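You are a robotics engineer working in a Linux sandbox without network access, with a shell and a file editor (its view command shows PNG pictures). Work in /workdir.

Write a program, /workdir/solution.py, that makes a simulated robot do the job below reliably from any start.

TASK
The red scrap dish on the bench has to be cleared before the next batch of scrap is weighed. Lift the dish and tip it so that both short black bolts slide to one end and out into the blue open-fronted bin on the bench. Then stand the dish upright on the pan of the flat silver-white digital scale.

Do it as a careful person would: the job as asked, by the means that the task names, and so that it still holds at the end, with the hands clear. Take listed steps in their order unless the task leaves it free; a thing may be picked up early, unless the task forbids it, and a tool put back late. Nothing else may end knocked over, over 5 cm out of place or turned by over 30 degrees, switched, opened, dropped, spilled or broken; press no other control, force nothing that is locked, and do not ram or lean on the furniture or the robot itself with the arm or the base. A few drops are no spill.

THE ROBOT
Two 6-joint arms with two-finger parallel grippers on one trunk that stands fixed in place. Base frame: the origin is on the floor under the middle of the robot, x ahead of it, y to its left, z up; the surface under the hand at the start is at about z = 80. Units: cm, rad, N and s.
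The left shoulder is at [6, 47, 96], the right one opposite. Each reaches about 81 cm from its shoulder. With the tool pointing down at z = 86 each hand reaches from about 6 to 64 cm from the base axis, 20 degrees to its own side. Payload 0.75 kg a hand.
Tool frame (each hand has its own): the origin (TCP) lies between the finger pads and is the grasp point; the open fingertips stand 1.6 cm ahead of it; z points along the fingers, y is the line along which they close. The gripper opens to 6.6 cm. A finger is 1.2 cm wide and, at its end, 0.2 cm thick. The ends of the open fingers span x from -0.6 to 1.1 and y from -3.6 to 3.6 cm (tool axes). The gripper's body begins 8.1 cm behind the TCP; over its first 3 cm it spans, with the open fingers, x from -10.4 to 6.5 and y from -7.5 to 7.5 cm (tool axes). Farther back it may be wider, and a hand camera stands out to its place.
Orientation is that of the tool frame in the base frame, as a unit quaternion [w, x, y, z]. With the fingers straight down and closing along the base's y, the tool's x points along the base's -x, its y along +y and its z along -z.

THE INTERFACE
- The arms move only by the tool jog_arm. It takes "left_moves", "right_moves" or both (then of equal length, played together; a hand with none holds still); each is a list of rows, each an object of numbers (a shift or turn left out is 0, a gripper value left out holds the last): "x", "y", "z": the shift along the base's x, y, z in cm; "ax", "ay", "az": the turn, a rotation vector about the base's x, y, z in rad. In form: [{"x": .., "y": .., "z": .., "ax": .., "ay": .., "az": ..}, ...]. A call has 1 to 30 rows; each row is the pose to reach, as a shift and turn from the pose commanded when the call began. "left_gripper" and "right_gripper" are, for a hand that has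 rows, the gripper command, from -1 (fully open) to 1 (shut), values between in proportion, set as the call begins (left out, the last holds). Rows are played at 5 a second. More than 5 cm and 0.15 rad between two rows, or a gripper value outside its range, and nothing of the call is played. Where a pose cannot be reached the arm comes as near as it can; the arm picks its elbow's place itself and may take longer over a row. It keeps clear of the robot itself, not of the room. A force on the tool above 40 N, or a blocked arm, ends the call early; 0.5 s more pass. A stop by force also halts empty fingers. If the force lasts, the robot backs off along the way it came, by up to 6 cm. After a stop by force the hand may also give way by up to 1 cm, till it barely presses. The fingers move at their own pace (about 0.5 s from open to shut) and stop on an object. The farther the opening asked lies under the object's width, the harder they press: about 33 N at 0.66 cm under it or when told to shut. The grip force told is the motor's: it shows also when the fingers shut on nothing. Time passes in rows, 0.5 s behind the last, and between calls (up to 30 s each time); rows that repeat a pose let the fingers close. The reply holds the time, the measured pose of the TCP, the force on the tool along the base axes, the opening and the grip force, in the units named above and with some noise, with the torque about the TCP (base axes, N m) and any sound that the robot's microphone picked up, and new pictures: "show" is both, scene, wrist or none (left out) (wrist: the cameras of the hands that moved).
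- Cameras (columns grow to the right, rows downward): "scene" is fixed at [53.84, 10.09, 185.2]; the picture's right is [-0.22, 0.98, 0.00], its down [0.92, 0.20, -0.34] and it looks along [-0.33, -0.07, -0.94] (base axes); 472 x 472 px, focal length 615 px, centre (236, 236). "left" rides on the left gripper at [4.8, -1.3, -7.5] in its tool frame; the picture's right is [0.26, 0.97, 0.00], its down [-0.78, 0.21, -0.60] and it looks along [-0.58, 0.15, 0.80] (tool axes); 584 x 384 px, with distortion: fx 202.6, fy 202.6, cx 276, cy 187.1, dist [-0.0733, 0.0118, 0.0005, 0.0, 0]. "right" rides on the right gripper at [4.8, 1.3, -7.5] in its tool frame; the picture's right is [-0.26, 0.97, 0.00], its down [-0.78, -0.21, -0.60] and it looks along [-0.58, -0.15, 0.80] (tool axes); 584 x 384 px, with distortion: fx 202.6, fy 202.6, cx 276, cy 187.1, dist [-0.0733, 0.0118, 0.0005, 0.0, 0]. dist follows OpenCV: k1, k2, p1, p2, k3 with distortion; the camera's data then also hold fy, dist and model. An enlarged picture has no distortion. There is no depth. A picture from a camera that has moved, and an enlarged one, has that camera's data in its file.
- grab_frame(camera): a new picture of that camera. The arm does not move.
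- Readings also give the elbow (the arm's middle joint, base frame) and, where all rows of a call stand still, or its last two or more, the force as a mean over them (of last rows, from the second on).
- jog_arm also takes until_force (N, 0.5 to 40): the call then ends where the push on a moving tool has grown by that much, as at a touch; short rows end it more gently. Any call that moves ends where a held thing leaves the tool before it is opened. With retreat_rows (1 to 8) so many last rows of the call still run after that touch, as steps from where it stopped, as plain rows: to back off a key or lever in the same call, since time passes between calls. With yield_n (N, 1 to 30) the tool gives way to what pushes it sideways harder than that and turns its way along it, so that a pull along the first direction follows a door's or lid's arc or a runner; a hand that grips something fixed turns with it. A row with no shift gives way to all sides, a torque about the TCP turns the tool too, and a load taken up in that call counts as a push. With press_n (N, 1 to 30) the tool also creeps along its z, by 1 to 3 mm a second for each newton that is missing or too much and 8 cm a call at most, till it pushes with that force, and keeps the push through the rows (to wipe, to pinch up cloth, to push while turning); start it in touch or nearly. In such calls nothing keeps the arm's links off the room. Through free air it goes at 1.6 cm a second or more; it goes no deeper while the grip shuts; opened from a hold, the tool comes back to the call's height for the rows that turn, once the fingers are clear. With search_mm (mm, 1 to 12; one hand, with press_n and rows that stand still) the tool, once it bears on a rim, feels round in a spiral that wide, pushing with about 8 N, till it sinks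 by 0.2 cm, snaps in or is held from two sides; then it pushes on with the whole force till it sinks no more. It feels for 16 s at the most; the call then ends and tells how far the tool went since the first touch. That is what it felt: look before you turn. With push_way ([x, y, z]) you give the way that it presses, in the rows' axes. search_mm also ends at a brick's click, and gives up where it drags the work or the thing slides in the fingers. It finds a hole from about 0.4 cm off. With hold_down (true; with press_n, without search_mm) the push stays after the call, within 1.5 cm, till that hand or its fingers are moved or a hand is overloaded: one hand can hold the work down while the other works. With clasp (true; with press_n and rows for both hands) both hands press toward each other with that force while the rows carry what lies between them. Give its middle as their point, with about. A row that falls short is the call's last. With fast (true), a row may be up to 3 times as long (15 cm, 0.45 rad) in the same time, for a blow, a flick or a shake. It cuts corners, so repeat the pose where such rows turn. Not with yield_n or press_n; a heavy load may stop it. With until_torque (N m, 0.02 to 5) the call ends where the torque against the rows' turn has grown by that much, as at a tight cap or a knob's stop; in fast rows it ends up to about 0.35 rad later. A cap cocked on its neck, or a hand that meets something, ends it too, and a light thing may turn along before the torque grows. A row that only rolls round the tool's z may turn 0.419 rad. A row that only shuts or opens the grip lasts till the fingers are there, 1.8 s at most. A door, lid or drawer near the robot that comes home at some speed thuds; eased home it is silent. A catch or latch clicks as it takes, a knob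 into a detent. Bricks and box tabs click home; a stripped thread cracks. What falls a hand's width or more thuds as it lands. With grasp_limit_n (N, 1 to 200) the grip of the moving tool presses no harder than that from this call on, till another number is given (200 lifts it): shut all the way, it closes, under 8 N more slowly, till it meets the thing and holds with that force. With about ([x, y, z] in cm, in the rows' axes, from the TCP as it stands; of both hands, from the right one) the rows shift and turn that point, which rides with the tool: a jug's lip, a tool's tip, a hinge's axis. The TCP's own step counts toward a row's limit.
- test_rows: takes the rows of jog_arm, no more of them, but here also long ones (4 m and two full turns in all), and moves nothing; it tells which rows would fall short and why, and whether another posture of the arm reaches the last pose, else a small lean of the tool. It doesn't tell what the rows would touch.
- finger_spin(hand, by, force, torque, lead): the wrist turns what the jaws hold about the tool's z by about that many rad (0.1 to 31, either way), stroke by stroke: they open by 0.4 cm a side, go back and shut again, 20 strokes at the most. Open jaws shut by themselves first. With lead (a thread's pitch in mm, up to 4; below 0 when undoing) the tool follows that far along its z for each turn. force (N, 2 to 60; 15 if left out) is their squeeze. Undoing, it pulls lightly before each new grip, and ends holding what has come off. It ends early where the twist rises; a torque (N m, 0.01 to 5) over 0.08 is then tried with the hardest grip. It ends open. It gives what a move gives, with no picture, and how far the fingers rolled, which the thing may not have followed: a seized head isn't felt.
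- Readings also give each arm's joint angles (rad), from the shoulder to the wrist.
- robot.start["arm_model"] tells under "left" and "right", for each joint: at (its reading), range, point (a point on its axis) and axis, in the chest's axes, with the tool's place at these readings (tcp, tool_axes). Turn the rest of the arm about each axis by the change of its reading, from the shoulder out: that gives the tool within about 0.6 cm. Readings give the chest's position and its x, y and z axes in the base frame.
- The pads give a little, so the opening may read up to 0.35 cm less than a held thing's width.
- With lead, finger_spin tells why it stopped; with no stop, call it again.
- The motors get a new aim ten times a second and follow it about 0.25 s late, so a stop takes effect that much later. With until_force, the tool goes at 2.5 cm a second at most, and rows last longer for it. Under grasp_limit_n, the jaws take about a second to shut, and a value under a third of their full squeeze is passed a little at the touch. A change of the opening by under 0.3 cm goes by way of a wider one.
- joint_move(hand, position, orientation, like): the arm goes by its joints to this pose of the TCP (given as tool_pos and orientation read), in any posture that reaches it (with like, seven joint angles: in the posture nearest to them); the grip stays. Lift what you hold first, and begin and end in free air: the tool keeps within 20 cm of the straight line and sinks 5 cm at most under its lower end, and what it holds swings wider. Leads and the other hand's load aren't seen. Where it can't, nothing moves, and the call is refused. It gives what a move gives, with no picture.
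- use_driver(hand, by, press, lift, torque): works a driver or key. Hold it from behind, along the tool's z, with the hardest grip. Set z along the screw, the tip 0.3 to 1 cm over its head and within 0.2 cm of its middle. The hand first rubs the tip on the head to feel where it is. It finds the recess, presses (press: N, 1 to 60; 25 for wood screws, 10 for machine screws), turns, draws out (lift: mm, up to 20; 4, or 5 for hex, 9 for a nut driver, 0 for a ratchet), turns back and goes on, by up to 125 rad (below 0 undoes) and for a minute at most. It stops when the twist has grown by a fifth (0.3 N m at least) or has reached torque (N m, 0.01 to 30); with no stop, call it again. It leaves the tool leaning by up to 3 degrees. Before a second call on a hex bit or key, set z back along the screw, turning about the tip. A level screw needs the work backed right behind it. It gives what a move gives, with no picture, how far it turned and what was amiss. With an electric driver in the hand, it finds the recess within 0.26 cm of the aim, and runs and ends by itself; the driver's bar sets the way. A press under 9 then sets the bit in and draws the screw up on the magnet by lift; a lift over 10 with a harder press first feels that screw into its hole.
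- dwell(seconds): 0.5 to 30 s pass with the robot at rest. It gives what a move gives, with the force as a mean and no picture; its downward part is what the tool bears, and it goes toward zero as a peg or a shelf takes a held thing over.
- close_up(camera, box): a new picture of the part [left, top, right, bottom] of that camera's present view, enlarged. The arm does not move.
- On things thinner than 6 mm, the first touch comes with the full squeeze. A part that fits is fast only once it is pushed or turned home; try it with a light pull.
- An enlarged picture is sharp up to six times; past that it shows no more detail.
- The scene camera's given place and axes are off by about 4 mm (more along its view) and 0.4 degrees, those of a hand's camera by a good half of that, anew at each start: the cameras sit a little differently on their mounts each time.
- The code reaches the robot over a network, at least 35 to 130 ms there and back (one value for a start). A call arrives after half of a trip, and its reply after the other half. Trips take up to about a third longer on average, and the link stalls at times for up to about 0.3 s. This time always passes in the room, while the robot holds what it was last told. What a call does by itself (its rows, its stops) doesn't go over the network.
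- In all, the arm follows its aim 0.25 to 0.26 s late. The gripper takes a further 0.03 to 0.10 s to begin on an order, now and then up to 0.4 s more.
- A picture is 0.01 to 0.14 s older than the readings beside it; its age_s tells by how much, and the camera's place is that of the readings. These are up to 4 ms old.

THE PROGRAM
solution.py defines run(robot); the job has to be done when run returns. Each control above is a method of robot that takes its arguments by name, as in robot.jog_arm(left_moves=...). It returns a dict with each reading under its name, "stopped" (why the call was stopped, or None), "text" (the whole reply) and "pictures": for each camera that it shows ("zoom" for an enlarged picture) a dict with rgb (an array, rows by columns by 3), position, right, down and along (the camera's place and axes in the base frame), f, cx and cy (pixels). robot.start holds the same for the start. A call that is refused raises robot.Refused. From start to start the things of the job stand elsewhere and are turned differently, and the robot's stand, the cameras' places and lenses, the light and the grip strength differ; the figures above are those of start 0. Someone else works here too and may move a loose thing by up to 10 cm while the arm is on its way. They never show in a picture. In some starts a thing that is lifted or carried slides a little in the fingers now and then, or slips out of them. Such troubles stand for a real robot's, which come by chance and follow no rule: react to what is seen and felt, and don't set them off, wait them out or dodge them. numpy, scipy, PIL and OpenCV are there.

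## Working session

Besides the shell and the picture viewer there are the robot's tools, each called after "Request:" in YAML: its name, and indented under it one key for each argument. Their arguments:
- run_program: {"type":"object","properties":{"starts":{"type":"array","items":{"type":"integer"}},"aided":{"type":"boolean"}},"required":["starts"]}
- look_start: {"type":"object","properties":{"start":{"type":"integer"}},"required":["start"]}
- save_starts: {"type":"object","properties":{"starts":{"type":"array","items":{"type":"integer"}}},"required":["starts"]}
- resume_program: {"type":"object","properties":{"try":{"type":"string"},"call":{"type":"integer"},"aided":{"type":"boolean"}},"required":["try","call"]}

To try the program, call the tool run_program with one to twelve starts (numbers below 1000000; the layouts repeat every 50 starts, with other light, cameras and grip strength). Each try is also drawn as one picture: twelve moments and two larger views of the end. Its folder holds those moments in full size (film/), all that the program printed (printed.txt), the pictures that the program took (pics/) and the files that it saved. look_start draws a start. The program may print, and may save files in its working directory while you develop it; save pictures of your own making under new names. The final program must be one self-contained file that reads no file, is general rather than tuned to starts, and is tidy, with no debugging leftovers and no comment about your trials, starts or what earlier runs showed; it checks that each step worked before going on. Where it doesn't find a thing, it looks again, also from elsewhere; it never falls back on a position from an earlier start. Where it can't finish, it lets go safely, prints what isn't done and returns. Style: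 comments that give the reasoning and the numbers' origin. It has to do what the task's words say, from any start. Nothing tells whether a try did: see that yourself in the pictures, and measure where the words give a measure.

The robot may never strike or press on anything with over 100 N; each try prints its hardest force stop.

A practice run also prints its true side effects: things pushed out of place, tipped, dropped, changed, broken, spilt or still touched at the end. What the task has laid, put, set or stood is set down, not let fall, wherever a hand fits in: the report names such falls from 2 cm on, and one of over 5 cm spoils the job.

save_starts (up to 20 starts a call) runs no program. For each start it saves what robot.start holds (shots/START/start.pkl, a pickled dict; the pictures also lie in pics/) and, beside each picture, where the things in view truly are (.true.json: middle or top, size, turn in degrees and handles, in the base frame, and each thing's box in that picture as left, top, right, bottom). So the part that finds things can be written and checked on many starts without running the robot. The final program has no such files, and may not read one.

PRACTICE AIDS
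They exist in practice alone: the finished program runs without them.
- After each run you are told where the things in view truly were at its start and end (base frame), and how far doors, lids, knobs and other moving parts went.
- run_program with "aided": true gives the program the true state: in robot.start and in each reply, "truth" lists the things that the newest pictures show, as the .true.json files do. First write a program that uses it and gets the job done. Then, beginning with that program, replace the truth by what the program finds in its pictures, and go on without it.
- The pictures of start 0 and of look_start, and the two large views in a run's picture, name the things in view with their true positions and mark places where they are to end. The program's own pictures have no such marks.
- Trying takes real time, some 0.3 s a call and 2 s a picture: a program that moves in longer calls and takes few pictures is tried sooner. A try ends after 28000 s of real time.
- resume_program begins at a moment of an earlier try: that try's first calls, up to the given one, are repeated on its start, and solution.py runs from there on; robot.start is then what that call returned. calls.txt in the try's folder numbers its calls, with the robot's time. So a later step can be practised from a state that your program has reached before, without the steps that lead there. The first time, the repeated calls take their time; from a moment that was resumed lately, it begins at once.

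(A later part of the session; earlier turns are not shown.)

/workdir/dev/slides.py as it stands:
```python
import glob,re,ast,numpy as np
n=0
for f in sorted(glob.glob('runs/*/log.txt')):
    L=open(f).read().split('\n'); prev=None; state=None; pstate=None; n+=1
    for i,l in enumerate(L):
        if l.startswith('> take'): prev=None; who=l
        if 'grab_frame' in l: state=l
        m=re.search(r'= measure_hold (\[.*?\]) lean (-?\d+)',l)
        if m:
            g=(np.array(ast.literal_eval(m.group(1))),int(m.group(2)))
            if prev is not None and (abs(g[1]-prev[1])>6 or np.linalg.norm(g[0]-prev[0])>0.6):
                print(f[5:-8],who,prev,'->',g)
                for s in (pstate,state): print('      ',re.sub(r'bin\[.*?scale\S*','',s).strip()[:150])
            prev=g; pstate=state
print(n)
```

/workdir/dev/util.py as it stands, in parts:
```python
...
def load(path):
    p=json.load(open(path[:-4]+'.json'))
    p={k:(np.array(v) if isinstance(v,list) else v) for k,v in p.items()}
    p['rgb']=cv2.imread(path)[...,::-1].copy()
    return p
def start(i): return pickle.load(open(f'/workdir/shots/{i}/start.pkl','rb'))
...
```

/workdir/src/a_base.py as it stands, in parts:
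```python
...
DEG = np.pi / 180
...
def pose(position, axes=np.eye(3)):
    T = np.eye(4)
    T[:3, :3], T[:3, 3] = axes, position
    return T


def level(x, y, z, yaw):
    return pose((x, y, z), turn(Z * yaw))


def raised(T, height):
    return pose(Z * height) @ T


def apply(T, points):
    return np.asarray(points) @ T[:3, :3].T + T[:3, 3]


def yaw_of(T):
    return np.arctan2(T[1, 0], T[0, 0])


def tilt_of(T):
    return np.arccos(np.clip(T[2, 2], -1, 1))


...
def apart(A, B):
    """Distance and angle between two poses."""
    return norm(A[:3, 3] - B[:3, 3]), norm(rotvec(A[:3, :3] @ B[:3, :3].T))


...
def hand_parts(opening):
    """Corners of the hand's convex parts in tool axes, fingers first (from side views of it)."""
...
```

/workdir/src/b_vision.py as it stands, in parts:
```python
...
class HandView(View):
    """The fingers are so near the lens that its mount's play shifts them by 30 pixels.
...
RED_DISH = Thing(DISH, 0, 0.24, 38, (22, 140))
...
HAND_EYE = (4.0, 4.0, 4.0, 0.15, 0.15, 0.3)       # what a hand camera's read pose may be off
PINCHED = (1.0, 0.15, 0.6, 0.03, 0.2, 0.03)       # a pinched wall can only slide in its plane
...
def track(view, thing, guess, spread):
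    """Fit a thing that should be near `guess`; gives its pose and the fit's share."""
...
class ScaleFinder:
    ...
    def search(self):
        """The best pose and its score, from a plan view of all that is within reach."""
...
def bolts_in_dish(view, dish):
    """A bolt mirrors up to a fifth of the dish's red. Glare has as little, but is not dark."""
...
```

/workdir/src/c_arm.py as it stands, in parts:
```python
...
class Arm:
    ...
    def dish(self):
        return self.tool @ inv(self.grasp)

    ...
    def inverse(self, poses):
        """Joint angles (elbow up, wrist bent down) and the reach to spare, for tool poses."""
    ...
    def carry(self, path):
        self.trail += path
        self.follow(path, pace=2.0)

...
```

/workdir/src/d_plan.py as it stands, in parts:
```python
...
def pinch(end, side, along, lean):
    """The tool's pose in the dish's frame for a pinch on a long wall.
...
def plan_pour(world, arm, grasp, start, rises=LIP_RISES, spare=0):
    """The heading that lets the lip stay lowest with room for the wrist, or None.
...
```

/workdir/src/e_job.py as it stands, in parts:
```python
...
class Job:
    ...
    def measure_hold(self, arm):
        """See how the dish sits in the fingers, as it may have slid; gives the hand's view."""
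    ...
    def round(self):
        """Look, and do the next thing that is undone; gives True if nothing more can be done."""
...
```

```bash
cd /workdir && python3 dev/slides.py | cut -c1-220 | head -150
```

```text
012_start12 > take left (array([1.7, 3.8, 2.6]), -34) -> (array([2.3, 3.8, 3.1]), -37)
       21 grab_frame left dish[42.9, 36.0, 95.1]y-114t72  -17.0, 80.9]y-90t0 b[[40.6, 36.7, 91.7], [42.4, 35.4, 91.7]]
       28 grab_frame left dish[34.0, 4.3, 85.1]y-87t5  -17.0, 80.9]y-90t0 b[[39.2, 34.0, 81.2], [38.8, 32.3, 81.2]]
012_start14 > take left (array([ 1.9, -3.6,  3.2]), -35) -> (array([ 2.4, -3.6,  3.6]), -39)
       21 grab_frame left dish[41.3, 33.8, 95.0]y-132t73  -17.0, 80.9]y-90t0 b[[41.4, 32.4, 91.3], [39.7, 34.3, 91.6]]
       28 grab_frame left dish[41.5, 4.5, 84.2]y-91t6  -17.0, 80.9]y-90t0 b[[37.6, 33.5, 81.7], [34.4, 26.8, 81.2]]
012_start17 > take left (array([1.2, 4. , 2.3]), -21) -> (array([-1.3,  3.5,  6. ]), -17)
       21 grab_frame left dish[43.0, 23.7, 100.4]y-135t73  -22.0, 80.9]y-90t0 b[[44.8, 21.3, 99.3], [43.6, 21.8, 97.0]]
       25 grab_frame left dish[37.1, 19.9, 98.8]y30t127  -22.0, 80.9]y-90t0 b[[42.3, 21.4, 81.4], [35.6, 17.8, 81.2]]
012_start17 > take left (array([-1.3,  3.5,  6. ]), -17) -> (array([1.3, 3.9, 2.5]), -21)
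       25 grab_frame left dish[37.1, 19.9, 98.8]y30t127  -22.0, 80.9]y-90t0 b[[42.3, 21.4, 81.4], [35.6, 17.8, 81.2]]
       27 grab_frame left dish[43.5, 26.4, 95.9]y-141t5  -22.0, 80.9]y-90t0 b[[42.3, 21.4, 81.4], [35.6, 17.8, 81.2]]
012_start19 > take left (array([-0.1,  3.6,  2.6]), -31) -> (array([0.7, 3.6, 2.7]), -25)
       23 grab_frame left dish[44.4, 22.7, 97.6]y-121t67  -22.0, 80.9]y-90t0 b[[44.5, 22.4, 96.6], [44.5, 21.4, 94.2]]
       30 grab_frame left dish[33.3, -2.0, 86.3]y-85t9  -22.0, 80.9]y-90t0 b[[40.8, 19.5, 81.2], [43.2, 21.5, 81.4]]
013_start53 > take left (array([-1.3,  4. ,  2.8]), -32) -> (array([-1.3,  3.9,  3. ]), -24)
       31 grab_frame left dish[34.0, 1.7, 82.8]y-90t4  -22.0, 80.9]y-90t0 b[[34.1, 3.2, 83.0], [34.0, 0.2, 82.9]]
       34 grab_frame left dish[38.2, 15.2, 91.6]y88t12  -22.0, 80.9]y-90t0 b[[38.1, 13.7, 91.4], [38.2, 16.6, 92.0]]
014_start57 > take left (array([1.4, 3.8, 2.2]), -31) -> (array([2.5, 3.8, 2.2]), -26)
       22 grab_frame left dish[41.1, 34.4, 95.5]y-123t69  -17.0, 80.9]y-90t0 b[[41.0, 34.2, 94.5], [40.5, 33.5, 92.2]]
       31 grab_frame left dish[41.9, 35.8, 93.3]y-128t3  -17.0, 80.9]y-90t0 b[[38.4, 32.3, 81.4], [42.5, 29.3, 81.2]]
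014_start62 > take left (array([2.2, 3.1, 2.3]), -38) -> (array([2.1, 3.6, 3.4]), -37)
       15 grab_frame left dish[34.5, 5.8, 83.1]y-90t2  -17.0, 80.9]y-90t0 b[[34.1, 7.5, 82.9], [35.5, 4.5, 82.7]]
       18 grab_frame left dish[43.4, 37.8, 91.5]y-114t6  -17.0, 80.9]y-90t0 b[[44.2, 41.8, 91.0], [45.1, 34.5, 91.0]]
014_start62 > take left (array([2.1, 3.6, 3.4]), -37) -> (array([2.3, 3.5, 3.8]), -44)
       18 grab_frame left dish[43.4, 37.8, 91.5]y-114t6  -17.0, 80.9]y-90t0 b[[44.2, 41.8, 91.0], [45.1, 34.5, 91.0]]
       21 grab_frame left dish[34.7, 5.1, 84.1]y-90t7  -17.0, 80.9]y-90t0 b[[35.8, 7.1, 83.8], [37.6, 2.7, 83.3]]
014_start62 > take left (array([2.2, 3.1, 2.1]), -39) -> (array([1.9, 3.8, 2.7]), -31)
       51 grab_frame left dish[34.8, 5.0, 83.1]y-90t3  -17.0, 80.9]y-90t0 b[[37.6, 7.2, 82.7], [37.7, 2.7, 82.6]]
       54 grab_frame left dish[43.6, 37.4, 92.3]y-114t9  -17.0, 80.9]y-90t0 b[[47.0, 38.2, 91.4], [45.3, 34.1, 92.1]]
014_start62 > take left (array([2.1, 3.9, 2.7]), -30) -> (array([2.5, 3.6, 3. ]), -38)
       67 grab_frame left dish[43.4, 37.2, 92.0]y-114t8  -17.0, 80.9]y-90t0 b[[41.8, 26.3, 81.2], [45.2, 32.4, 81.7]]
       69 grab_frame left dish[34.7, 4.8, 84.6]y-88t5  -17.0, 80.9]y-90t0 b[[41.8, 26.3, 81.2], [45.2, 32.4, 81.7]]
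014_start69 > take right (array([-2.7,  3.2,  2.1]), 39) -> (array([-2.3,  3.6,  2.6]), 34)
       15 grab_frame right dish[34.5, -0.6, 83.1]y-90t2  -22.0, 80.9]y-90t0 b[[34.5, 0.9, 83.2], [34.5, -2.1, 83.3]]
       17 grab_frame right dish[31.0, -1.8, 84.6]y-23t7  -22.0, 80.9]y-90t0 b[[29.6, -1.2, 84.9], [32.4, -2.4, 84.5]]
016_start101 > take left (array([1.4, 3.8, 2.8]), -33) -> (array([2. , 3.8, 2.6]), -25)
       22 grab_frame left dish[29.8, 28.3, 95.3]y105t69  -22.0, 80.9]y-90t0 b[[30.8, 28.5, 94.2], [31.1, 29.2, 91.8]]
       31 grab_frame left dish[29.8, 26.9, 93.6]y93t7  -22.0, 80.9]y-90t0 b[[28.2, 29.0, 81.7], [36.6, 35.0, 81.2]]
016_start103 > take left (array([0.3, 3.8, 3. ]), -33) -> (array([0.1, 3.8, 4.1]), -27)
       116 grab_frame left dish[36.3, 15.1, 93.1]y77t1  -22.0, 80.9]y-90t0 b[[43.1, 20.3, 81.4], [37.4, 24.8, 81.4]]
       119 grab_frame left dish[30.3, -0.5, 85.0]y-95t5  -22.0, 80.9]y-90t0 b[[43.1, 20.3, 81.4], [37.4, 24.8, 81.4]]
016_start103 > take right (array([-1.8, -3.9,  2.6]), 31) -> (array([-2. , -3.8,  3.2]), 35)
       153 grab_frame right dish[30.2, -1.2, 83.1]y-96t3  -22.0, 80.9]y-90t0 b[[43.1, 20.3, 81.4], [37.4, 24.8, 81.4]]
       155 grab_frame right dish[36.9, -22.8, 85.7]y-90t4  -22.0, 80.9]y-90t0 b[[43.1, 20.3, 81.4], [37.4, 24.8, 81.4]]
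016_start104 > take left (array([0.2, 4. , 2.7]), -31) -> (array([-0. ,  4. ,  3.8]), -21)
       31 grab_frame left dish[42.4, 22.0, 92.7]y-158t2  -27.0, 80.9]y-90t0 b[[37.9, 14.7, 81.2], [37.8, 23.8, 81.2]]
       33 grab_frame left dish[38.9, -4.9, 83.5]y-89t8  -27.0, 80.9]y-90t0 b[[37.9, 14.7, 81.2], [37.8, 23.8, 81.2]]
016_start108 > take left (array([1.8, 3.8, 2.2]), -27) -> (array([2. , 3.7, 2.8]), -31)
       31 grab_frame left dish[38.5, 35.0, 93.2]y-142t7  -22.0, 80.9]y-90t0 b[[29.9, 28.1, 81.4], [31.3, 27.5, 81.7]]
       33 grab_frame left dish[34.6, 0.5, 84.6]y-89t5  -22.0, 80.9]y-90t0 b[[29.9, 28.1, 81.4], [31.3, 27.5, 81.7]]
017_start113 > take left (array([1.3, 3.8, 2.3]), -30) -> (array([1.6, 3.9, 3.1]), -32)
       50 grab_frame left dish[28.5, 26.9, 94.2]y80t4  -22.0, 80.9]y-90t0 b[[31.5, 34.4, 81.2], [25.2, 27.9, 81.4]]
       52 grab_frame left dish[35.6, 0.9, 83.8]y-89t5  -22.0, 80.9]y-90t0 b[[31.5, 34.4, 81.2], [25.2, 27.9, 81.4]]
017_start115 > take left (array([1.4, 4. , 2.5]), -32) -> (array([1.5, 4.1, 3.1]), -34)
       17 grab_frame left dish[34.6, -4.3, 82.9]y-90t3  -27.0, 80.9]y-90t0 b[[34.8, -2.8, 83.1], [34.7, -5.8, 82.9]]
       20 grab_frame left dish[40.3, 26.4, 92.5]y-120t0  -27.0, 80.9]y-90t0 b[[41.1, 27.7, 92.6], [39.6, 25.1, 92.6]]
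017_start115 > take left (array([1.3, 4.1, 2.5]), -30) -> (array([1.4, 4. , 3.2]), -32)
       77 grab_frame left dish[40.7, 26.6, 95.6]y-120t3  -27.0, 80.9]y-90t0 b[[39.4, 15.2, 81.2], [44.1, 23.7, 81.2]]
       79 grab_frame left dish[34.4, -1.0, 84.8]y-90t2  -27.0, 80.9]y-90t0 b[[39.4, 15.2, 81.2], [44.1, 23.7, 81.2]]
017_start116 > take left (array([1.6, 3.7, 2.3]), -31) -> (array([2.3, 3.7, 2.5]), -30)
       22 grab_frame left dish[41.6, 31.0, 95.3]y-133t68  -22.0, 80.9]y-90t0 b[[42.2, 29.0, 91.5], [40.5, 30.7, 92.0]]
       31 grab_frame left dish[42.7, 32.1, 95.1]y-130t3  -22.0, 80.9]y-90t0 b[[40.6, 29.4, 81.7], [35.3, 24.5, 81.2]]
017_start116 > take right (array([-1.6,  4. ,  2.3]), 31) -> (array([-1.6,  4. ,  3. ]), 35)
       69 grab_frame right dish[34.8, -0.3, 83.1]y-91t3  -22.0, 80.9]y-90t0 b[[40.6, 29.4, 81.7], [35.3, 24.5, 81.2]]
       71 grab_frame right dish[37.8, -22.5, 85.7]y-89t6  -22.0, 80.9]y-90t0 b[[40.6, 29.4, 81.7], [35.3, 24.5, 81.2]]
017_start119 > take left (array([ 1.4, -3.9,  2.5]), -30) -> (array([ 1.8, -3.8,  3.4]), -34)
       49 grab_frame left dish[32.7, -0.7, 83.0]y-28t2  -22.0, 80.9]y-90t0 b[[31.4, -0.1, 83.2], [34.0, -1.5, 83.1]]
       52 grab_frame left dish[40.0, 19.4, 92.0]y93t8  -22.0, 80.9]y-90t0 b[[40.1, 17.9, 92.2], [40.0, 20.9, 92.0]]
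017_start119 > take left (array([-0.3,  3.8,  2.6]), 32) -> (array([0.2, 3.8, 3.2]), 22)
       101 grab_frame left dish[40.0, 19.4, 94.7]y95t8  -22.0, 80.9]y-90t0 b[[37.0, 20.6, 81.2], [44.1, 22.4, 81.4]]
       103 grab_frame left dish[35.4, 0.7, 86.3]y-114t12  -22.0, 80.9]y-90t0 b[[37.0, 20.6, 81.2], [44.1, 22.4, 81.4]]
018_start103 > take left (array([-1.4,  3.8,  2.7]), -32) -> (array([-1.7,  3.7,  3.2]), -18)
       33 grab_frame left dish[33.5, 1.7, 82.8]y-90t4  -22.0, 80.9]y-90t0 b[[33.7, 3.1, 83.0], [33.5, 0.1, 82.9]]
       35 grab_frame left dish[32.2, -2.3, 84.8]y-95t11  -22.0, 80.9]y-90t0 b[[15.3, 11.3, 53.1], [32.2, 1.5, 83.6]]
018_start103 > take left (array([1.5, 3.8, 2.5]), -30) -> (array([1.9, 3.9, 3.7]), -35)
       67 grab_frame left dish[32.7, -1.6, 82.8]y-95t3  -22.0, 80.9]y-90t0 b[[12.4, 14.6, 5.4], [32.4, 1.8, 82.5]]
       71 grab_frame left dish[36.3, 15.1, 90.4]y78t3  -22.0, 80.9]y-90t0 b[[12.4, 14.6, 5.4], [34.9, 19.3, 90.1]]
018_start103 > take left (array([2.2, 3.9, 2.8]), -34) -> (array([2.5, 3.8, 3.4]), -46)
       124 grab_frame left dish[36.3, 15.2, 92.9]y77t2  -22.0, 80.9]y-90t0 b[[12.4, 14.6, 5.4], [32.9, 21.0, 81.2]]
       126 grab_frame left dish[32.1, -2.0, 84.7]y-93t15  -22.0, 80.9]y-90t0 b[[12.4, 14.6, 5.4], [32.9, 21.0, 81.2]]
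018_start119 > take left (array([-0.3, -3.8,  2.6]), -28) -> (array([ 0.1, -3.9,  2.4]), -38)
       54 grab_frame left dish[39.9, 11.9, 96.0]y72t5  -22.0, 80.9]y-90t0 b[[36.7, 9.4, 95.9], [41.7, 9.6, 95.5]]
       58 grab_frame left dish[41.9, 13.4, 98.4]y85t72  -22.0, 80.9]y-90t0 b[[41.1, 14.5, 94.7], [44.1, 13.7, 94.5]]
018_start119 > take left (array([ 0.1, -3.9,  2.4]), -38) -> (array([ 0.2, -3.8,  3.1]), -27)
       58 grab_frame left dish[41.9, 13.4, 98.4]y85t72  -22.0, 80.9]y-90t0 b[[41.1, 14.5, 94.7], [44.1, 13.7, 94.5]]
       67 grab_frame left dish[40.1, 12.5, 97.1]y73t4  -22.0, 80.9]y-90t0 b[[44.2, 17.9, 81.2], [42.2, 20.8, 81.2]]
018_start119 > take left (array([ 0.2, -3.8,  3.1]), -27) -> (array([ 0.1, -3.8,  3.8]), -23)
       67 grab_frame left dish[40.1, 12.5, 97.1]y73t4  -22.0, 80.9]y-90t0 b[[44.2, 17.9, 81.2], [42.2, 20.8, 81.2]]
       69 grab_frame left dish[32.5, -1.2, 85.9]y-25t1  -22.0, 80.9]y-90t0 b[[44.2, 17.9, 81.2], [42.2, 20.8, 81.2]]
018_start119 > take right (array([-0.2,  4. ,  2.5]), 31) -> (array([-0.2,  3.9,  3.4]), 28)
       115 grab_frame right dish[28.8, 6.2, 82.7]y-24t5  -22.0, 80.9]y-90t0 b[[44.2, 17.9, 81.2], [42.2, 20.8, 81.2]]
       117 grab_frame right dish[36.5, -22.7, 86.1]y-59t3  -22.0, 80.9]y-90t0 b[[44.2, 17.9, 81.2], [42.2, 20.8, 81.2]]
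019_start119 > take left (array([ 2. , -3.8,  2.4]), -30) -> (array([ 2.8, -3.7,  2.6]), -32)
       62 grab_frame left dish[42.3, 13.5, 95.2]y100t71  -22.0, 80.9]y-90t0 b[[44.9, 13.7, 92.3], [43.5, 14.2, 91.7]]
       71 grab_frame left dish[41.1, 11.9, 93.2]y83t7  -22.0, 80.9]y-90t0 b[[38.6, 18.2, 81.2], [46.3, 14.7, 81.2]]
019_start62 > take left (array([2.8, 3.2, 1.7]), -37) -> (array([2. , 3.8, 2.4]), -33)
       16 grab_frame left dish[34.5, 5.6, 83.5]y-90t2  -17.0, 80.9]y-90t0 b[[34.5, 7.1, 83.6], [34.5, 4.1, 83.6]]
       19 grab_frame left dish[43.7, 38.3, 92.1]y-114t6  -17.0, 80.9]y-90t0 b[[44.3, 39.7, 92.1], [43.1, 36.9, 92.3]]
019_start62 > take left (array([2.1, 3.9, 2.4]), -30) -> (array([2.7, 3.6, 2.7]), -38)
       32 grab_frame left dish[43.7, 37.9, 93.5]y-114t7  -17.0, 80.9]y-90t0 b[[37.4, 33.2, 81.3], [45.8, 35.7, 81.2]]
       34 grab_frame left dish[34.8, 4.9, 84.4]y-88t6  -17.0, 80.9]y-90t0 b[[37.4, 33.2, 81.3], [45.8, 35.7, 81.2]]
026_start202 > take left (array([-0.4, -4.1,  3.1]), -27) -> (array([ 0.5, -4. ,  3.5]), -24)
       26 grab_frame left dish[39.0, 24.1, 98.3]y-152t69  -22.0, 80.9]y-90t0 b[[37.2, 25.1, 94.7], [38.7, 22.0, 94.5]]
       35 grab_frame left dish[40.4, 24.7, 98.3]y-151t6  -22.0, 80.9]y-90t0 b[[33.3, 17.9, 81.2], [36.8, 26.6, 81.4]]
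026_start202 > take left (array([ 0.5, -4. ,  3.5]), -24) -> (array([ 0.3, -4.1,  4.1]), -23)
       35 grab_frame left dish[40.4, 24.7, 98.3]y-151t6  -22.0, 80.9]y-90t0 b[[33.3, 17.9, 81.2], [36.8, 26.6, 81.4]]
       37 grab_frame left dish[39.8, 1.0, 85.9]y-90t3  -22.0, 80.9]y-90t0 b[[33.3, 17.9, 81.2], [36.8, 26.6, 81.4]]
026_start74 > take right (array([-1.5,  3.8,  2.6]), 32) -> (array([-1.7,  3.8,  3.2]), 35)
       16 grab_frame right dish[34.4, -5.9, 83.2]y-90t4  -27.0, 80.9]y-90t0 b[[34.5, -4.4, 83.3], [34.4, -7.4, 83.4]]
       18 grab_frame right dish[34.4, -6.6, 84.1]y-25t5  -27.0, 80.9]y-90t0 b[[33.1, -5.9, 84.1], [35.8, -7.1, 84.4]]
026_start74 > take left (array([1.6, 3.4, 2.2]), -30) -> (array([1.7, 3.4, 2.8]), -33)
       51 grab_frame left dish[34.5, -6.0, 82.8]y-22t2  -27.0, 80.9]y-90t0 b[[33.2, -5.3, 82.9], [36.0, -6.3, 82.8]]
       55 grab_frame left dish[41.5, 15.5, 91.6]y-140t3  -27.0, 80.9]y-90t0 b[[42.8, 16.4, 91.8], [40.6, 14.3, 91.7]]
031_start124 > take left (array([0.2, 3.7, 2.4]), -32) -> (array([0.1, 3.8, 3.3]), -28)
       103 grab_frame left dish[41.0, 14.1, 94.8]y-150t2  -27.0, 80.9]y-90t0 b[[36.9, 15.5, 81.2], [34.9, 5.9, 81.7]]
       106 grab_frame left dish[32.1, -6.2, 84.9]y-61t6  -27.0, 80.9]y-90t0 b[[36.9, 15.5, 81.2], [34.9, 5.9, 81.7]]
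031_start172 > take left (array([1.3, 4.2, 2.4]), -31) -> (array([1.9, 4.2, 2.6]), -31)
       58 grab_frame left dish[43.5, 19.7, 95.4]y-129t70  -27.0, 80.9]y-90t0 b[[42.4, 19.1, 91.7], [44.1, 17.8, 92.1]]
       67 grab_frame left dish[44.2, 20.8, 94.4]y-135t2  -27.0, 80.9]y-90t0 b[[43.9, 16.6, 81.2], [42.9, 18.6, 81.7]]
033_start207 > take left (array([1.9, 3.7, 3. ]), -34) -> (array([2.1, 3.7, 3.7]), -39)
       32 grab_frame left dish[41.8, 37.0, 93.7]y-128t4  -17.0, 80.9]y-90t0 b[[39.6, 27.1, 81.3], [37.5, 35.1, 81.4]]
       34 grab_frame left dish[34.8, 4.4, 85.3]y-87t4  -17.0, 80.9]y-90t0 b[[39.6, 27.1, 81.3], [37.5, 35.1, 81.4]]
034_start274 > take left (array([1.4, 4. , 3.1]), -25) -> (array([1.4, 4. , 3.8]), -28)
       68 grab_frame left dish[41.0, 13.9, 94.3]y-150t7  -27.0, 80.9]y-90t0 b[[33.3, 6.8, 81.2], [35.9, 7.0, 81.3]]
       71 grab_frame left dish[32.6, -8.2, 84.8]y-61t3  -27.0, 80.9]y-90t0 b[[33.3, 6.8, 81.2], [35.9, 7.0, 81.3]]
034_start275 > take left (array([ 1.8, -3.8,  2.8]), -33) -> (array([ 2.3, -3.8,  3.2]), -40)
       19 grab_frame left dish[35.9, 34.1, 93.8]y-141t2  -17.0, 80.9]y-90t0 b[[37.1, 35.1, 94.0], [34.8, 33.2, 93.9]]
       23 grab_frame left dish[35.2, 33.7, 94.8]y-142t75  -17.0, 80.9]y-90t0 b[[35.4, 32.2, 90.9], [33.9, 34.5, 91.4]]
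034_start275 > take left (array([ 2.3, -3.8,  3.2]), -40) -> (array([ 3.1, -3.8,  3.5]), -39)
       23 grab_frame left dish[35.2, 33.7, 94.8]y-142t75  -17.0, 80.9]y-90t0 b[[35.4, 32.2, 90.9], [33.9, 34.5, 91.4]]
       32 grab_frame left dish[34.8, 33.5, 93.9]y-140t7  -17.0, 80.9]y-90t0 b[[30.9, 31.1, 81.7]]
035_start305 > take left (array([ 2. , -3.8,  3.4]), -29) -> (array([ 2.2, -3.7,  4. ]), -34)
       19 grab_frame left dish[34.2, -4.4, 82.3]y-90t3  -27.0, 80.9]y-90t0 b[[35.6, -1.4, 82.1], [34.7, -3.9, 82.1]]
       22 grab_frame left dish[37.9, 18.5, 91.1]y85t6  -27.0, 80.9]y-90t0 b[[39.1, 22.1, 90.3], [40.2, 15.9, 90.7]]
035_start305 > take left (array([ 2. , -3.8,  2.5]), -31) -> (array([ 2.1, -3.8,  2.6]), -38)
       87 grab_frame left dish[33.4, -1.5, 83.2]y-83t2  -27.0, 80.9]y-90t0 b[[34.8, -3.7, 82.8], [33.4, -0.8, 82.9]]
       91 grab_frame left dish[38.0, 18.5, 91.7]y86t7  -27.0, 80.9]y-90t0 b[[39.5, 22.0, 90.9], [36.8, 19.4, 91.4]]
035_start320 > take left (array([1.8, 3.9, 3.2]), -36) -> (array([2.2, 3.9, 3.9]), -48)
       32 grab_frame left dish[33.2, 24.4, 94.1]y83t6  -22.0, 80.9]y-90t0 b[[30.1, 26.8, 81.2], [31.7, 25.4, 81.7]]
       34 grab_frame left dish[35.1, 0.8, 84.2]y-89t14  -22.0, 80.9]y-90t0 b[[30.1, 26.8, 81.2], [31.7, 25.4, 81.7]]
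035_start321 > take left (array([ 0.3, -3.6,  2.6]), -29) -> (array([ 0.3, -3.4,  3.2]), -26)
       17 grab_frame left dish[34.5, 0.5, 83.2]y-91t4  -22.0, 80.9]y-90t0 b[[34.5, 2.0, 83.4], [34.5, -1.0, 83.3]]
       20 grab_frame left dish[35.5, 18.5, 90.0]y87t9  -22.0, 80.9]y-90t0 b[[35.4, 17.0, 90.2], [35.6, 20.0, 90.1]]
036_start124 > take left (array([0.4, 3.7, 2.4]), -29) -> (array([0.3, 3.8, 3. ]), -27)
       70 grab_frame left dish[40.7, 14.0, 94.7]y30t4  -27.0, 80.9]y-90t0 b[[37.1, 11.8, 81.7], [35.3, 6.1, 81.2]]
       73 grab_frame left dish[32.1, -8.1, 85.2]y119t3  -27.0, 80.9]y-90t0 b[[37.1, 11.8, 81.7], [35.3, 6.1, 81.2]]
036_start207 > take left (array([1.8, 3.7, 2.7]), -34) -> (array([1.9, 3.7, 3.3]), -35)
       16 grab_frame left dish[34.4, 5.6, 83.0]y-90t5  -17.0, 80.9]y-90t0 b[[34.4, 7.1, 83.2], [34.4, 4.1, 83.0]]
       19 grab_frame left dish[41.9, 37.0, 92.5]y-127t2  -17.0, 80.9]y-90t0 b[[43.3, 38.5, 92.7], [42.7, 34.3, 92.3]]
```

```bash
cd /workdir && cat dev/util.py; cat runs/037_start34/pics/022_left.json; cat > dev/t45.py <<'EOF'
from t31 import *
MOUNT=pose((4.8,-1.3,-7.5),Rotation.from_matrix(np.c_[[0.26,0.97,0],[-0.78,0.21,-0.6],[-0.58,0.15,0.8]]).as_matrix())
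def G(g): return f"{g[:3,3].round(2)} lean {np.degrees(np.arctan2(g[0,2],-g[2,2])):.0f} roll {np.degrees(np.arcsin(g[1,2])):.0f}"
g=None
for n in ('018','022','025','029','040'):
    p=load(f'/workdir/runs/037_start34/pics/{n}_left.png')
    T=pose(p['position'],Rotation.from_matrix(np.c_[p['right'],p['down'],p['along']]).as_matrix())
    tool=T@inv(MOUNT)
    v=HandView('left',p,[apply(tool,q) for q in hand_parts(0.2 if n!='018' else 2.4)[:4]])
    if g is None:
        d,sh=track(v,RED_DISH,level(35,5,80,np.pi/2),HAND_EYE); g=inv(d)@tool
    else:
        d,sh=track(v,RED_DISH,tool@inv(g),PINCHED); g=inv(d)@tool
    print(n,G(g),round(sh,2),tool[:3,3].round(1),np.round([apply(inv(d),b) for b in bolts_in_dish(v,d)],1).tolist())
EOF
cd dev; python3 t45.py; cd ..; grep -l -E ", [0-9]\.[0-9]\]|, [1-7][0-9]\.[0-9]\]\]|, [1-7][0-9]\.[0-9]\], \[" runs/*/log.txt | head -0; python3 - <<'EOF'
import glob,re,ast
for f in sorted(glob.glob('/workdir/runs/*/log.txt')):
    L=open(f).read().split('\n')
    for i,l in enumerate(L):
        m=re.search(r' b(\[\[.*\]\])',l)
        if m and any(b[2]<79 for b in ast.literal_eval(m.group(1))):
            print(f,i,l[:200]); print('\n'.join(x[:150] for x in L[max(0,i-25):i+4] if 'measure_hold' in x or 'take' in x)); break
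EOF
```

```text
import json,cv2,numpy as np,pickle,glob,os
np.set_printoptions(precision=2,suppress=True,linewidth=160)
def load(path):
    p=json.load(open(path[:-4]+'.json'))
    p={k:(np.array(v) if isinstance(v,list) else v) for k,v in p.items()}
    p['rgb']=cv2.imread(path)[...,::-1].copy()
    return p
def start(i): return pickle.load(open(f'/workdir/shots/{i}/start.pkl','rb'))
def truth(i):
    t={}
    for c in ['scene','left','right']:
        for th in json.load(open(f'/workdir/shots/{i}/pics/000_{c}.true.json'))['things']: t[th['name']]=th
    return t
{"position": [28.71, 5.12, 93.06], "right": [0.9449, 0.2623, 0.1957], "down": [0.2426, -0.9628, 0.119], "along": [0.2197, -0.0649, -0.9734], "f": 202.6, "cx": 276.0, "cy": 187.1, "fy": 202.6, "dist": [-0.0733, 0.0118, 0.0005, 0.0, 0], "model": "radial", "age_s": 0.065}018 [0.06 4.14 2.34] lean 30 roll -1 0.74 [30.8  4.6 82.4] [[2.0, -0.4, 1.6]]
022 [-0.18  3.67  2.63] lean 31 roll 4 1.0 [30.6  5.  84.3] [[1.8, -0.5, 1.5]]
025 [-0.01  3.62  3.02] lean 24 roll 4 1.0 [31.9 14.5 94.4] []
029 [0.06 3.63 2.94] lean 25 roll 3 1.0 [33.  17.7 95.4] []
040 [-0.72  3.63  2.95] lean 18 roll 3 1.0 [32.2 14.5 95.8] []
/workdir/runs/011_start14/log.txt 216     126 grab_frame left dish[41.5, 34.4, 91.3]y-130t7 bin[38.4, 31.0, 83.7]y145t0 scale[41.0, -17.0, 80.9]y-90t0 b[[38.3, 34.7, 90.6], [41.2, 24.6, 0.9]]
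> take left
/workdir/runs/018_start103/log.txt 68     35 grab_frame left dish[32.2, -2.3, 84.8]y-95t11 bin[38.8, 20.0, 83.7]y61t0 scale[36.0, -22.0, 80.9]y-90t0 b[[15.3, 11.3, 53.1], [32.2, 1.5, 83.6]]
  = measure_hold [-1.4, 3.8, 2.7] lean -32 roll 1 twist -0 0.1s
  = take [-1.5, 3.8, 2.6] lean -30 roll -0 twist 0 0.7s
  = measure_hold [-1.7, 3.7, 3.2] lean -18 roll 2 twist -1 0.1s
```

```bash
cd /workdir && cp solution.py dev/solution_037.py && cp -r src dev/src_v2
cat > solution.py <<'EOF'
def run(robot):
    print(list(robot.start.keys()))
    r = robot.grab_frame(camera="scene")
    for t in r["truth"]:
        if "reject" in t["name"] or "dish" in t["name"]:
            print(t)
EOF
```

```text
(no output)
```

Request:
resume_program:
  try: "037_start34"
  call: 22
  aided: true

```text
start 34: the program ran to its end; ended at 35 s after 1 calls; force stops 0; side effects: rejects dish is still touched; picture: runs/038_start34/film.png
truly, at the start (base frame, cm): scrap dish middle [35.0, 5.0, 81.5], turned -90.0 degrees; reject bin middle [34.6, 19.0, 83.7], turned -89.0 degrees; short reject bolt middle [35.0, 6.5, 81.6], turned -90.0 degrees; short reject bolt middle [35.0, 3.5, 81.6], turned -90.0 degrees; digital scale pan top [37.8, -17.0, 81.8], turned -90.0 degrees; digital scale tare button middle [27.4, -22.5, 81.9], slid to -0.0 (shut 0.0, open 0.2); digital scale middle [36.0, -17.0, 80.9], turned -90.0 degrees; flange bolt middle [54.5, 11.5, 82.6], turned -44.0 degrees; flange bolt middle [54.5, 16.0, 82.6], turned -67.0 degrees; flange bolt middle [54.5, 20.5, 82.6], turned -90.0 degrees; left nest clamp middle [60.5, -6.9, 88.2], turned to 0.0 degrees (shut 0.0, open 100.0); alignment pin middle [54.5, 3.5, 82.7], turned -90.0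 degrees; flange bolt middle [58.0, 11.5, 82.6], turned 25.0 degrees; alignment pin middle [54.5, 0.0, 82.7], turned -70.0 degrees; flange bolt middle [58.0, 16.0, 82.6], turned 2.0 degrees; flange bolt middle [58.0, 20.5, 82.6], turned -21.0 degrees
truly, at the end (base frame, cm): scrap dish middle [35.5, 14.3, 92.5], turned -101.0 degrees; reject bin middle [34.6, 19.0, 83.7], turned -89.0 degrees; short reject bolt middle [43.1, -5.1, 80.7], turned -53.0 degrees; digital scale pan top [37.8, -17.0, 81.8], turned -90.0 degrees; flange bolt middle [54.5, 16.0, 82.6], turned -67.0 degrees; flange bolt middle [54.5, 11.5, 82.6], turned -44.0 degrees; flange bolt middle [54.5, 20.5, 82.6], turned -90.0 degrees; alignment pin middle [54.5, 3.5, 82.7], turned -90.0 degrees; flange bolt middle [58.0, 16.0, 82.6], turned 2.0 degrees; flange bolt middle [58.0, 11.5, 82.6], turned 25.0 degrees; flange bolt middle [58.0, 20.5, 82.6], turned -21.0 degrees; bolt tray middle [58.0, 16.0, 81.8], turned -90.0 degrees; alignment pin middle [54.5, 0.0, 82.7], turned -70.0 degrees; flange bolt middle [61.5, 16.0, 82.6], turned 71.0 degrees; flange bolt middle [61.5, 20.5, 82.6], turned 48.0 degrees; digital scale tare button middle [27.4, -22.5, 81.9], slid to -0.0 (shut 0.0, open 0.2)
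truly, parts that move: digital scale tare button slides from 0 (shut) to 2 (open) mm: -0 at the start, -0 to -0 on the way, -0 at the end; left nest clamp turns from 0 (shut) to 100 (open) degrees: 0 at the start, 0 to 0 on the way, 0 at the end
['stopped', 'text', 'clock', 'left_tool_pos', 'left_orientation', 'left_contact_force', 'left_torque', 'left_gripper_width', 'left_gripper_force', 'left_joint angles', 'left_elbow', 'right_tool_pos', 'right_orientation', 'right_contact_force', 'right_torque', 'right_gripper_width', 'right_gripper_force', 'right_joint angles', 'right_elbow', 'chest position', 'chest axes', 'taken', 'truth', 'pictures', 'arm_model']
{'name': 'scrap dish', 'centre': [35.5, 14.3, 92.5], 'size': [10.0, 8.0, 3.0], 'yaw': -101.0, 'tilt': 11, 'foot_top_z': [89.8, 95.2]}
{'name': 'reject bin', 'centre': [34.6, 19.0, 83.7], 'size': [11.5, 16.5, 7.5], 'yaw': -89.0, 'tilt': 0, 'foot_top_z': [80.0, 87.5]}
{'name': 'short reject bolt', 'centre': [43.1, -5.2, 80.7], 'size': [1.8, 1.5, 2.5], 'yaw': -50.0, 'tilt': 73, 'foot_top_z': [79.4, 82.1]}
{'name': 'short reject bolt', 'centre': [37.7, 10.9, 91.3], 'size': [1.8, 1.5, 2.5], 'yaw': -11.0, 'tilt': 64, 'foot_top_z': [89.9, 92.8]}
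```

```bash
cd /workdir && cp dev/solution_037.py solution.py && cat >> solution.py <<'EOF'

def run(robot):
    job = Job(robot); arm = job.arms[0]; w = job.world
    w.bin = level(34.6, 19.0, 80, -89*DEG); w.scale = level(36, -17, 80, -90*DEG); w.back = 47
    arm.aim = raised(arm.tool, 1.6)
    for g in (pinch(e, s, 0, 30*DEG) for e in (1,-1) for s in (1,-1)):
        arm.grasp = g
        if apart(arm.dish, level(35,5,82,yaw_of(arm.dish)))[0] < 2.5 and tilt_of(arm.dish) < 0.3: break
    job.measure_hold(arm)
    plan = plan_pour(w, arm, arm.grasp, arm.dish)
    print([T[:3,3].round(1).tolist() for T in plan.way_there[::3]])
    jog = arm.jog
    def slow(poses, opening=None):
        for T in poses:
            jog([T], opening)
            r = robot.grab_frame(camera="left")
            print(r['clock'], r['left_tool_pos'], r['left_contact_force'], r['left_gripper_width'], [(t['name'][-4:], t['centre'], t['tilt']) for t in r['truth'] if 'short' in t['name'] or 'dish' in t['name']])
    arm.jog = slow
    arm.carry(plan.way_there)
    r = robot.grab_frame(camera="scene")
    print([(t['name'][-4:], t['centre'], t['tilt']) for t in r['truth'] if 'reject' in t['name'] or 'dish' in t['name']])
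EOF
```

```text
(no output)
```

Request:
resume_program:
  try: "037_start34"
  call: 20
  aided: true

```text
start 34: the program crashed; ended at 31 s after 1 calls; force stops 0; side effects: rejects dish is still touched; picture: runs/039_start34/film.png
truly, at the start (base frame, cm): scrap dish middle [35.0, 5.0, 81.5], turned -90.0 degrees; reject bin middle [34.6, 19.0, 83.7], turned -89.0 degrees; short reject bolt middle [35.0, 6.5, 81.6], turned -90.0 degrees; short reject bolt middle [35.0, 3.5, 81.6], turned -90.0 degrees; digital scale pan top [37.8, -17.0, 81.8], turned -90.0 degrees; digital scale tare button middle [27.4, -22.5, 81.9], slid to -0.0 (shut 0.0, open 0.2); digital scale middle [36.0, -17.0, 80.9], turned -90.0 degrees; flange bolt middle [54.5, 11.5, 82.6], turned -44.0 degrees; flange bolt middle [54.5, 16.0, 82.6], turned -67.0 degrees; flange bolt middle [54.5, 20.5, 82.6], turned -90.0 degrees; left nest clamp middle [60.5, -6.9, 88.2], turned to 0.0 degrees (shut 0.0, open 100.0); alignment pin middle [54.5, 3.5, 82.7], turned -90.0 degrees; flange bolt middle [58.0, 11.5, 82.6], turned 25.0 degrees; alignment pin middle [54.5, 0.0, 82.7], turned -70.0 degrees; flange bolt middle [58.0, 16.0, 82.6], turned 2.0 degrees; flange bolt middle [58.0, 20.5, 82.6], turned -21.0 degrees
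truly, at the end (base frame, cm): scrap dish middle [34.5, 5.4, 83.5], turned -90.0 degrees; reject bin middle [34.6, 19.0, 83.7], turned -89.0 degrees; short reject bolt middle [34.5, 6.9, 83.6], turned -90.0 degrees; digital scale pan top [37.8, -17.0, 81.8], turned -90.0 degrees; digital scale middle [36.0, -17.0, 80.9], turned -90.0 degrees; alignment pin middle [54.5, 3.5, 82.7], turned -90.0 degrees; alignment pin middle [54.5, 0.0, 82.7], turned -70.0 degrees; flange bolt middle [54.5, 11.5, 82.6], turned -44.0 degrees; flange bolt middle [54.5, 16.0, 82.6], turned -67.0 degrees; flange bolt middle [58.0, 11.5, 82.6], turned 25.0 degrees; digital scale tare button middle [27.4, -22.5, 81.9], slid to -0.0 (shut 0.0, open 0.2); flange bolt middle [54.5, 20.5, 82.6], turned -90.0 degrees; flange bolt middle [58.0, 16.0, 82.6], turned 2.0 degrees; bolt tray middle [58.0, 16.0, 81.8], turned -90.0 degrees; flange bolt middle [58.0, 20.5, 82.6], turned -21.0 degrees; left nest clamp middle [60.5, -6.9, 88.2], turned to 0.0 degrees (shut 0.0, open 100.0)
truly, parts that move: digital scale tare button slides from 0 (shut) to 2 (open) mm: -0 at the start, -0 to -0 on the way, -0 at the end; left nest clamp turns from 0 (shut) to 100 (open) degrees: 0 at the start, 0 to 0 on the way, 0 at the end
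Traceback (most recent call last):
  File "solution.py", line 1394, in run
    print([T[:3,3].round(1).tolist() for T in plan.way_there[::3]])
                                              ^^^^^^^^^^^^^^
AttributeError: 'NoneType' object has no attribute 'way_there'
```

```bash
cd /workdir && python3 - <<'EOF'
s=open('solution.py').read()
s=s.replace("    plan = plan_pour(w, arm, arm.grasp, arm.dish)\n    print(","    print(arm.grasp.round(2), arm.dish.round(2), arm.upper, arm.fore, arm.hand, arm.crank, arm.shoulder, arm.inverse([arm.tool]), robot.start['left_joint angles'], robot.start['arm_model']['left'])\n    plan = plan_pour(w, arm, arm.grasp, arm.dish)\n    print(")
open('solution.py','w').write(s)
EOF
python3 - <<'EOF'
import sys; sys.path[:0]=['/workdir','/workdir/dev']
from util import *
print(start(0)['arm_model']['left'])
EOF
```

```text
{'at': [1.03847, 0.14661, 0.0, 1.14302, 0.00105, 1.86227, 1.03603], 'range': [[-3.05433, 3.05433], [-1.81514, 1.22173], [0.0, 0.0], [0.03491, 3.10669], [-3.05433, 3.05433], [-1.8326, 2.19911], [-3.05433, 3.05433]], 'point': [[6.0, 47.0, -4.8], [6.0, 47.0, 0.0], [6.0, 47.0, 0.0], [11.21, 38.15, 28.81], [20.97, 21.59, 34.36], [25.84, 13.31, 37.13], [25.78, 13.4, 26.66]], 'axis': [[0.0, 0.0, -1.0], [0.8617, 0.5075, 0.0], [0.0, 0.0, 0.0], [0.8617, 0.5075, 0.0], [-0.4876, 0.8278, -0.2774], [0.8618, 0.5072, -0.0011], [0.0062, -0.0084, 0.9999]], 'slides': [False, False, False, False, False, False, False], 'tcp': [25.73, 13.48, 17.16], 'tool_axes': [[-1.0, 0.002, 0.0054], [0.0021, 1.0, 0.0084], [-0.0054, 0.0084, -1.0]]}
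```

Request:
resume_program:
  try: "037_start34"
  call: 20
  aided: true

```text
start 34: the program crashed; ended at 31 s after 1 calls; force stops 0; side effects: rejects dish is still touched; picture: runs/040_start34/film.png
truly, at the start (base frame, cm): scrap dish middle [35.0, 5.0, 81.5], turned -90.0 degrees; reject bin middle [34.6, 19.0, 83.7], turned -89.0 degrees; short reject bolt middle [35.0, 6.5, 81.6], turned -90.0 degrees; short reject bolt middle [35.0, 3.5, 81.6], turned -90.0 degrees; digital scale pan top [37.8, -17.0, 81.8], turned -90.0 degrees; digital scale tare button middle [27.4, -22.5, 81.9], slid to -0.0 (shut 0.0, open 0.2); digital scale middle [36.0, -17.0, 80.9], turned -90.0 degrees; flange bolt middle [54.5, 11.5, 82.6], turned -44.0 degrees; flange bolt middle [54.5, 16.0, 82.6], turned -67.0 degrees; flange bolt middle [54.5, 20.5, 82.6], turned -90.0 degrees; left nest clamp middle [60.5, -6.9, 88.2], turned to 0.0 degrees (shut 0.0, open 100.0); alignment pin middle [54.5, 3.5, 82.7], turned -90.0 degrees; flange bolt middle [58.0, 11.5, 82.6], turned 25.0 degrees; alignment pin middle [54.5, 0.0, 82.7], turned -70.0 degrees; flange bolt middle [58.0, 16.0, 82.6], turned 2.0 degrees; flange bolt middle [58.0, 20.5, 82.6], turned -21.0 degrees
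truly, at the end (base frame, cm): scrap dish middle [34.5, 5.4, 83.5], turned -90.0 degrees; reject bin middle [34.6, 19.0, 83.7], turned -89.0 degrees; short reject bolt middle [34.5, 6.9, 83.6], turned -90.0 degrees; digital scale pan top [37.8, -17.0, 81.8], turned -90.0 degrees; digital scale middle [36.0, -17.0, 80.9], turned -90.0 degrees; alignment pin middle [54.5, 3.5, 82.7], turned -90.0 degrees; alignment pin middle [54.5, 0.0, 82.7], turned -70.0 degrees; flange bolt middle [54.5, 11.5, 82.6], turned -44.0 degrees; flange bolt middle [54.5, 16.0, 82.6], turned -67.0 degrees; flange bolt middle [58.0, 11.5, 82.6], turned 25.0 degrees; digital scale tare button middle [27.4, -22.5, 81.9], slid to -0.0 (shut 0.0, open 0.2); flange bolt middle [54.5, 20.5, 82.6], turned -90.0 degrees; flange bolt middle [58.0, 16.0, 82.6], turned 2.0 degrees; bolt tray middle [58.0, 16.0, 81.8], turned -90.0 degrees; flange bolt middle [58.0, 20.5, 82.6], turned -21.0 degrees; left nest clamp middle [60.5, -6.9, 88.2], turned to 0.0 degrees (shut 0.0, open 100.0)
truly, parts that move: digital scale tare button slides from 0 (shut) to 2 (open) mm: -0 at the start, -0 to -0 on the way, -0 at the end; left nest clamp turns from 0 (shut) to 100 (open) degrees: 0 at the start, 0 to 0 on the way, 0 at the end
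[[ 0.86  0.03  0.51 -0.1 ]
 [-0.   -1.    0.06  3.74]
 [ 0.51 -0.05 -0.86  2.56]
 [ 0.    0.    0.    1.  ]] [[-2.000e-02 -9.900e-01 -1.100e-01  3.451e+01]
 [ 1.000e+00 -1.000e-02 -2.000e-02  5.230e+00]
 [ 2.000e-02 -1.100e-01  9.900e-01  8.218e+01]
 [ 0.000e+00  0.000e+00  0.000e+00  1.000e+00]] 30.585481850054276 29.997703245415313 19.971084096763498 0.19596835587952893 [ 6.   46.99 96.01] (array([[ 1.14431669,  0.98475172,  0.7998679 , -0.26094378,  1.84703098,
        -0.37317473]]), array([2.74061147])) [1.145, 0.983, 0.0, 0.801, -0.262, 1.847, -0.374] {'at': [1.04475, 0.26005, 0.0, 0.98402, 0.00087, 1.90817, 1.04126], 'range': [[-3.05433, 3.05433], [-1.81514, 1.22173], [0.0, 0.0], [0.03491, 3.10669], [-3.05433, 3.05433], [-1.8326, 2.19911], [-3.05433, 3.05433]], 'point': [[6.0, 47.0, -4.8], [6.0, 47.0, 0.0], [6.0, 47.0, 0.0], [12.76, 35.35, 27.46], [22.27, 18.97, 33.88], [27.03, 10.78, 37.08], [26.96, 10.87, 26.61]], 'axis': [[0.0, 0.0, -1.0], [0.8648, 0.5021, 0.0], [0.0, 0.0, 0.0], [0.8648, 0.5021, 0.0], [-0.4755, 0.8191, -0.3208], [0.865, 0.5018, -0.0008], [0.0061, -0.0089, 0.9999]], 'slides': [False, False, False, False, False, False, False], 'tcp': [26.91, 10.95, 17.11], 'tool_axes': [[-1.0, 0.003, 0.0053], [0.0031, 1.0, 0.0089], [-0.0053, 0.0089, -0.9999]]}
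Traceback (most recent call last):
  File "solution.py", line 1395, in run
    print([T[:3,3].round(1).tolist() for T in plan.way_there[::3]])
                                              ^^^^^^^^^^^^^^
AttributeError: 'NoneType' object has no attribute 'way_there'
```

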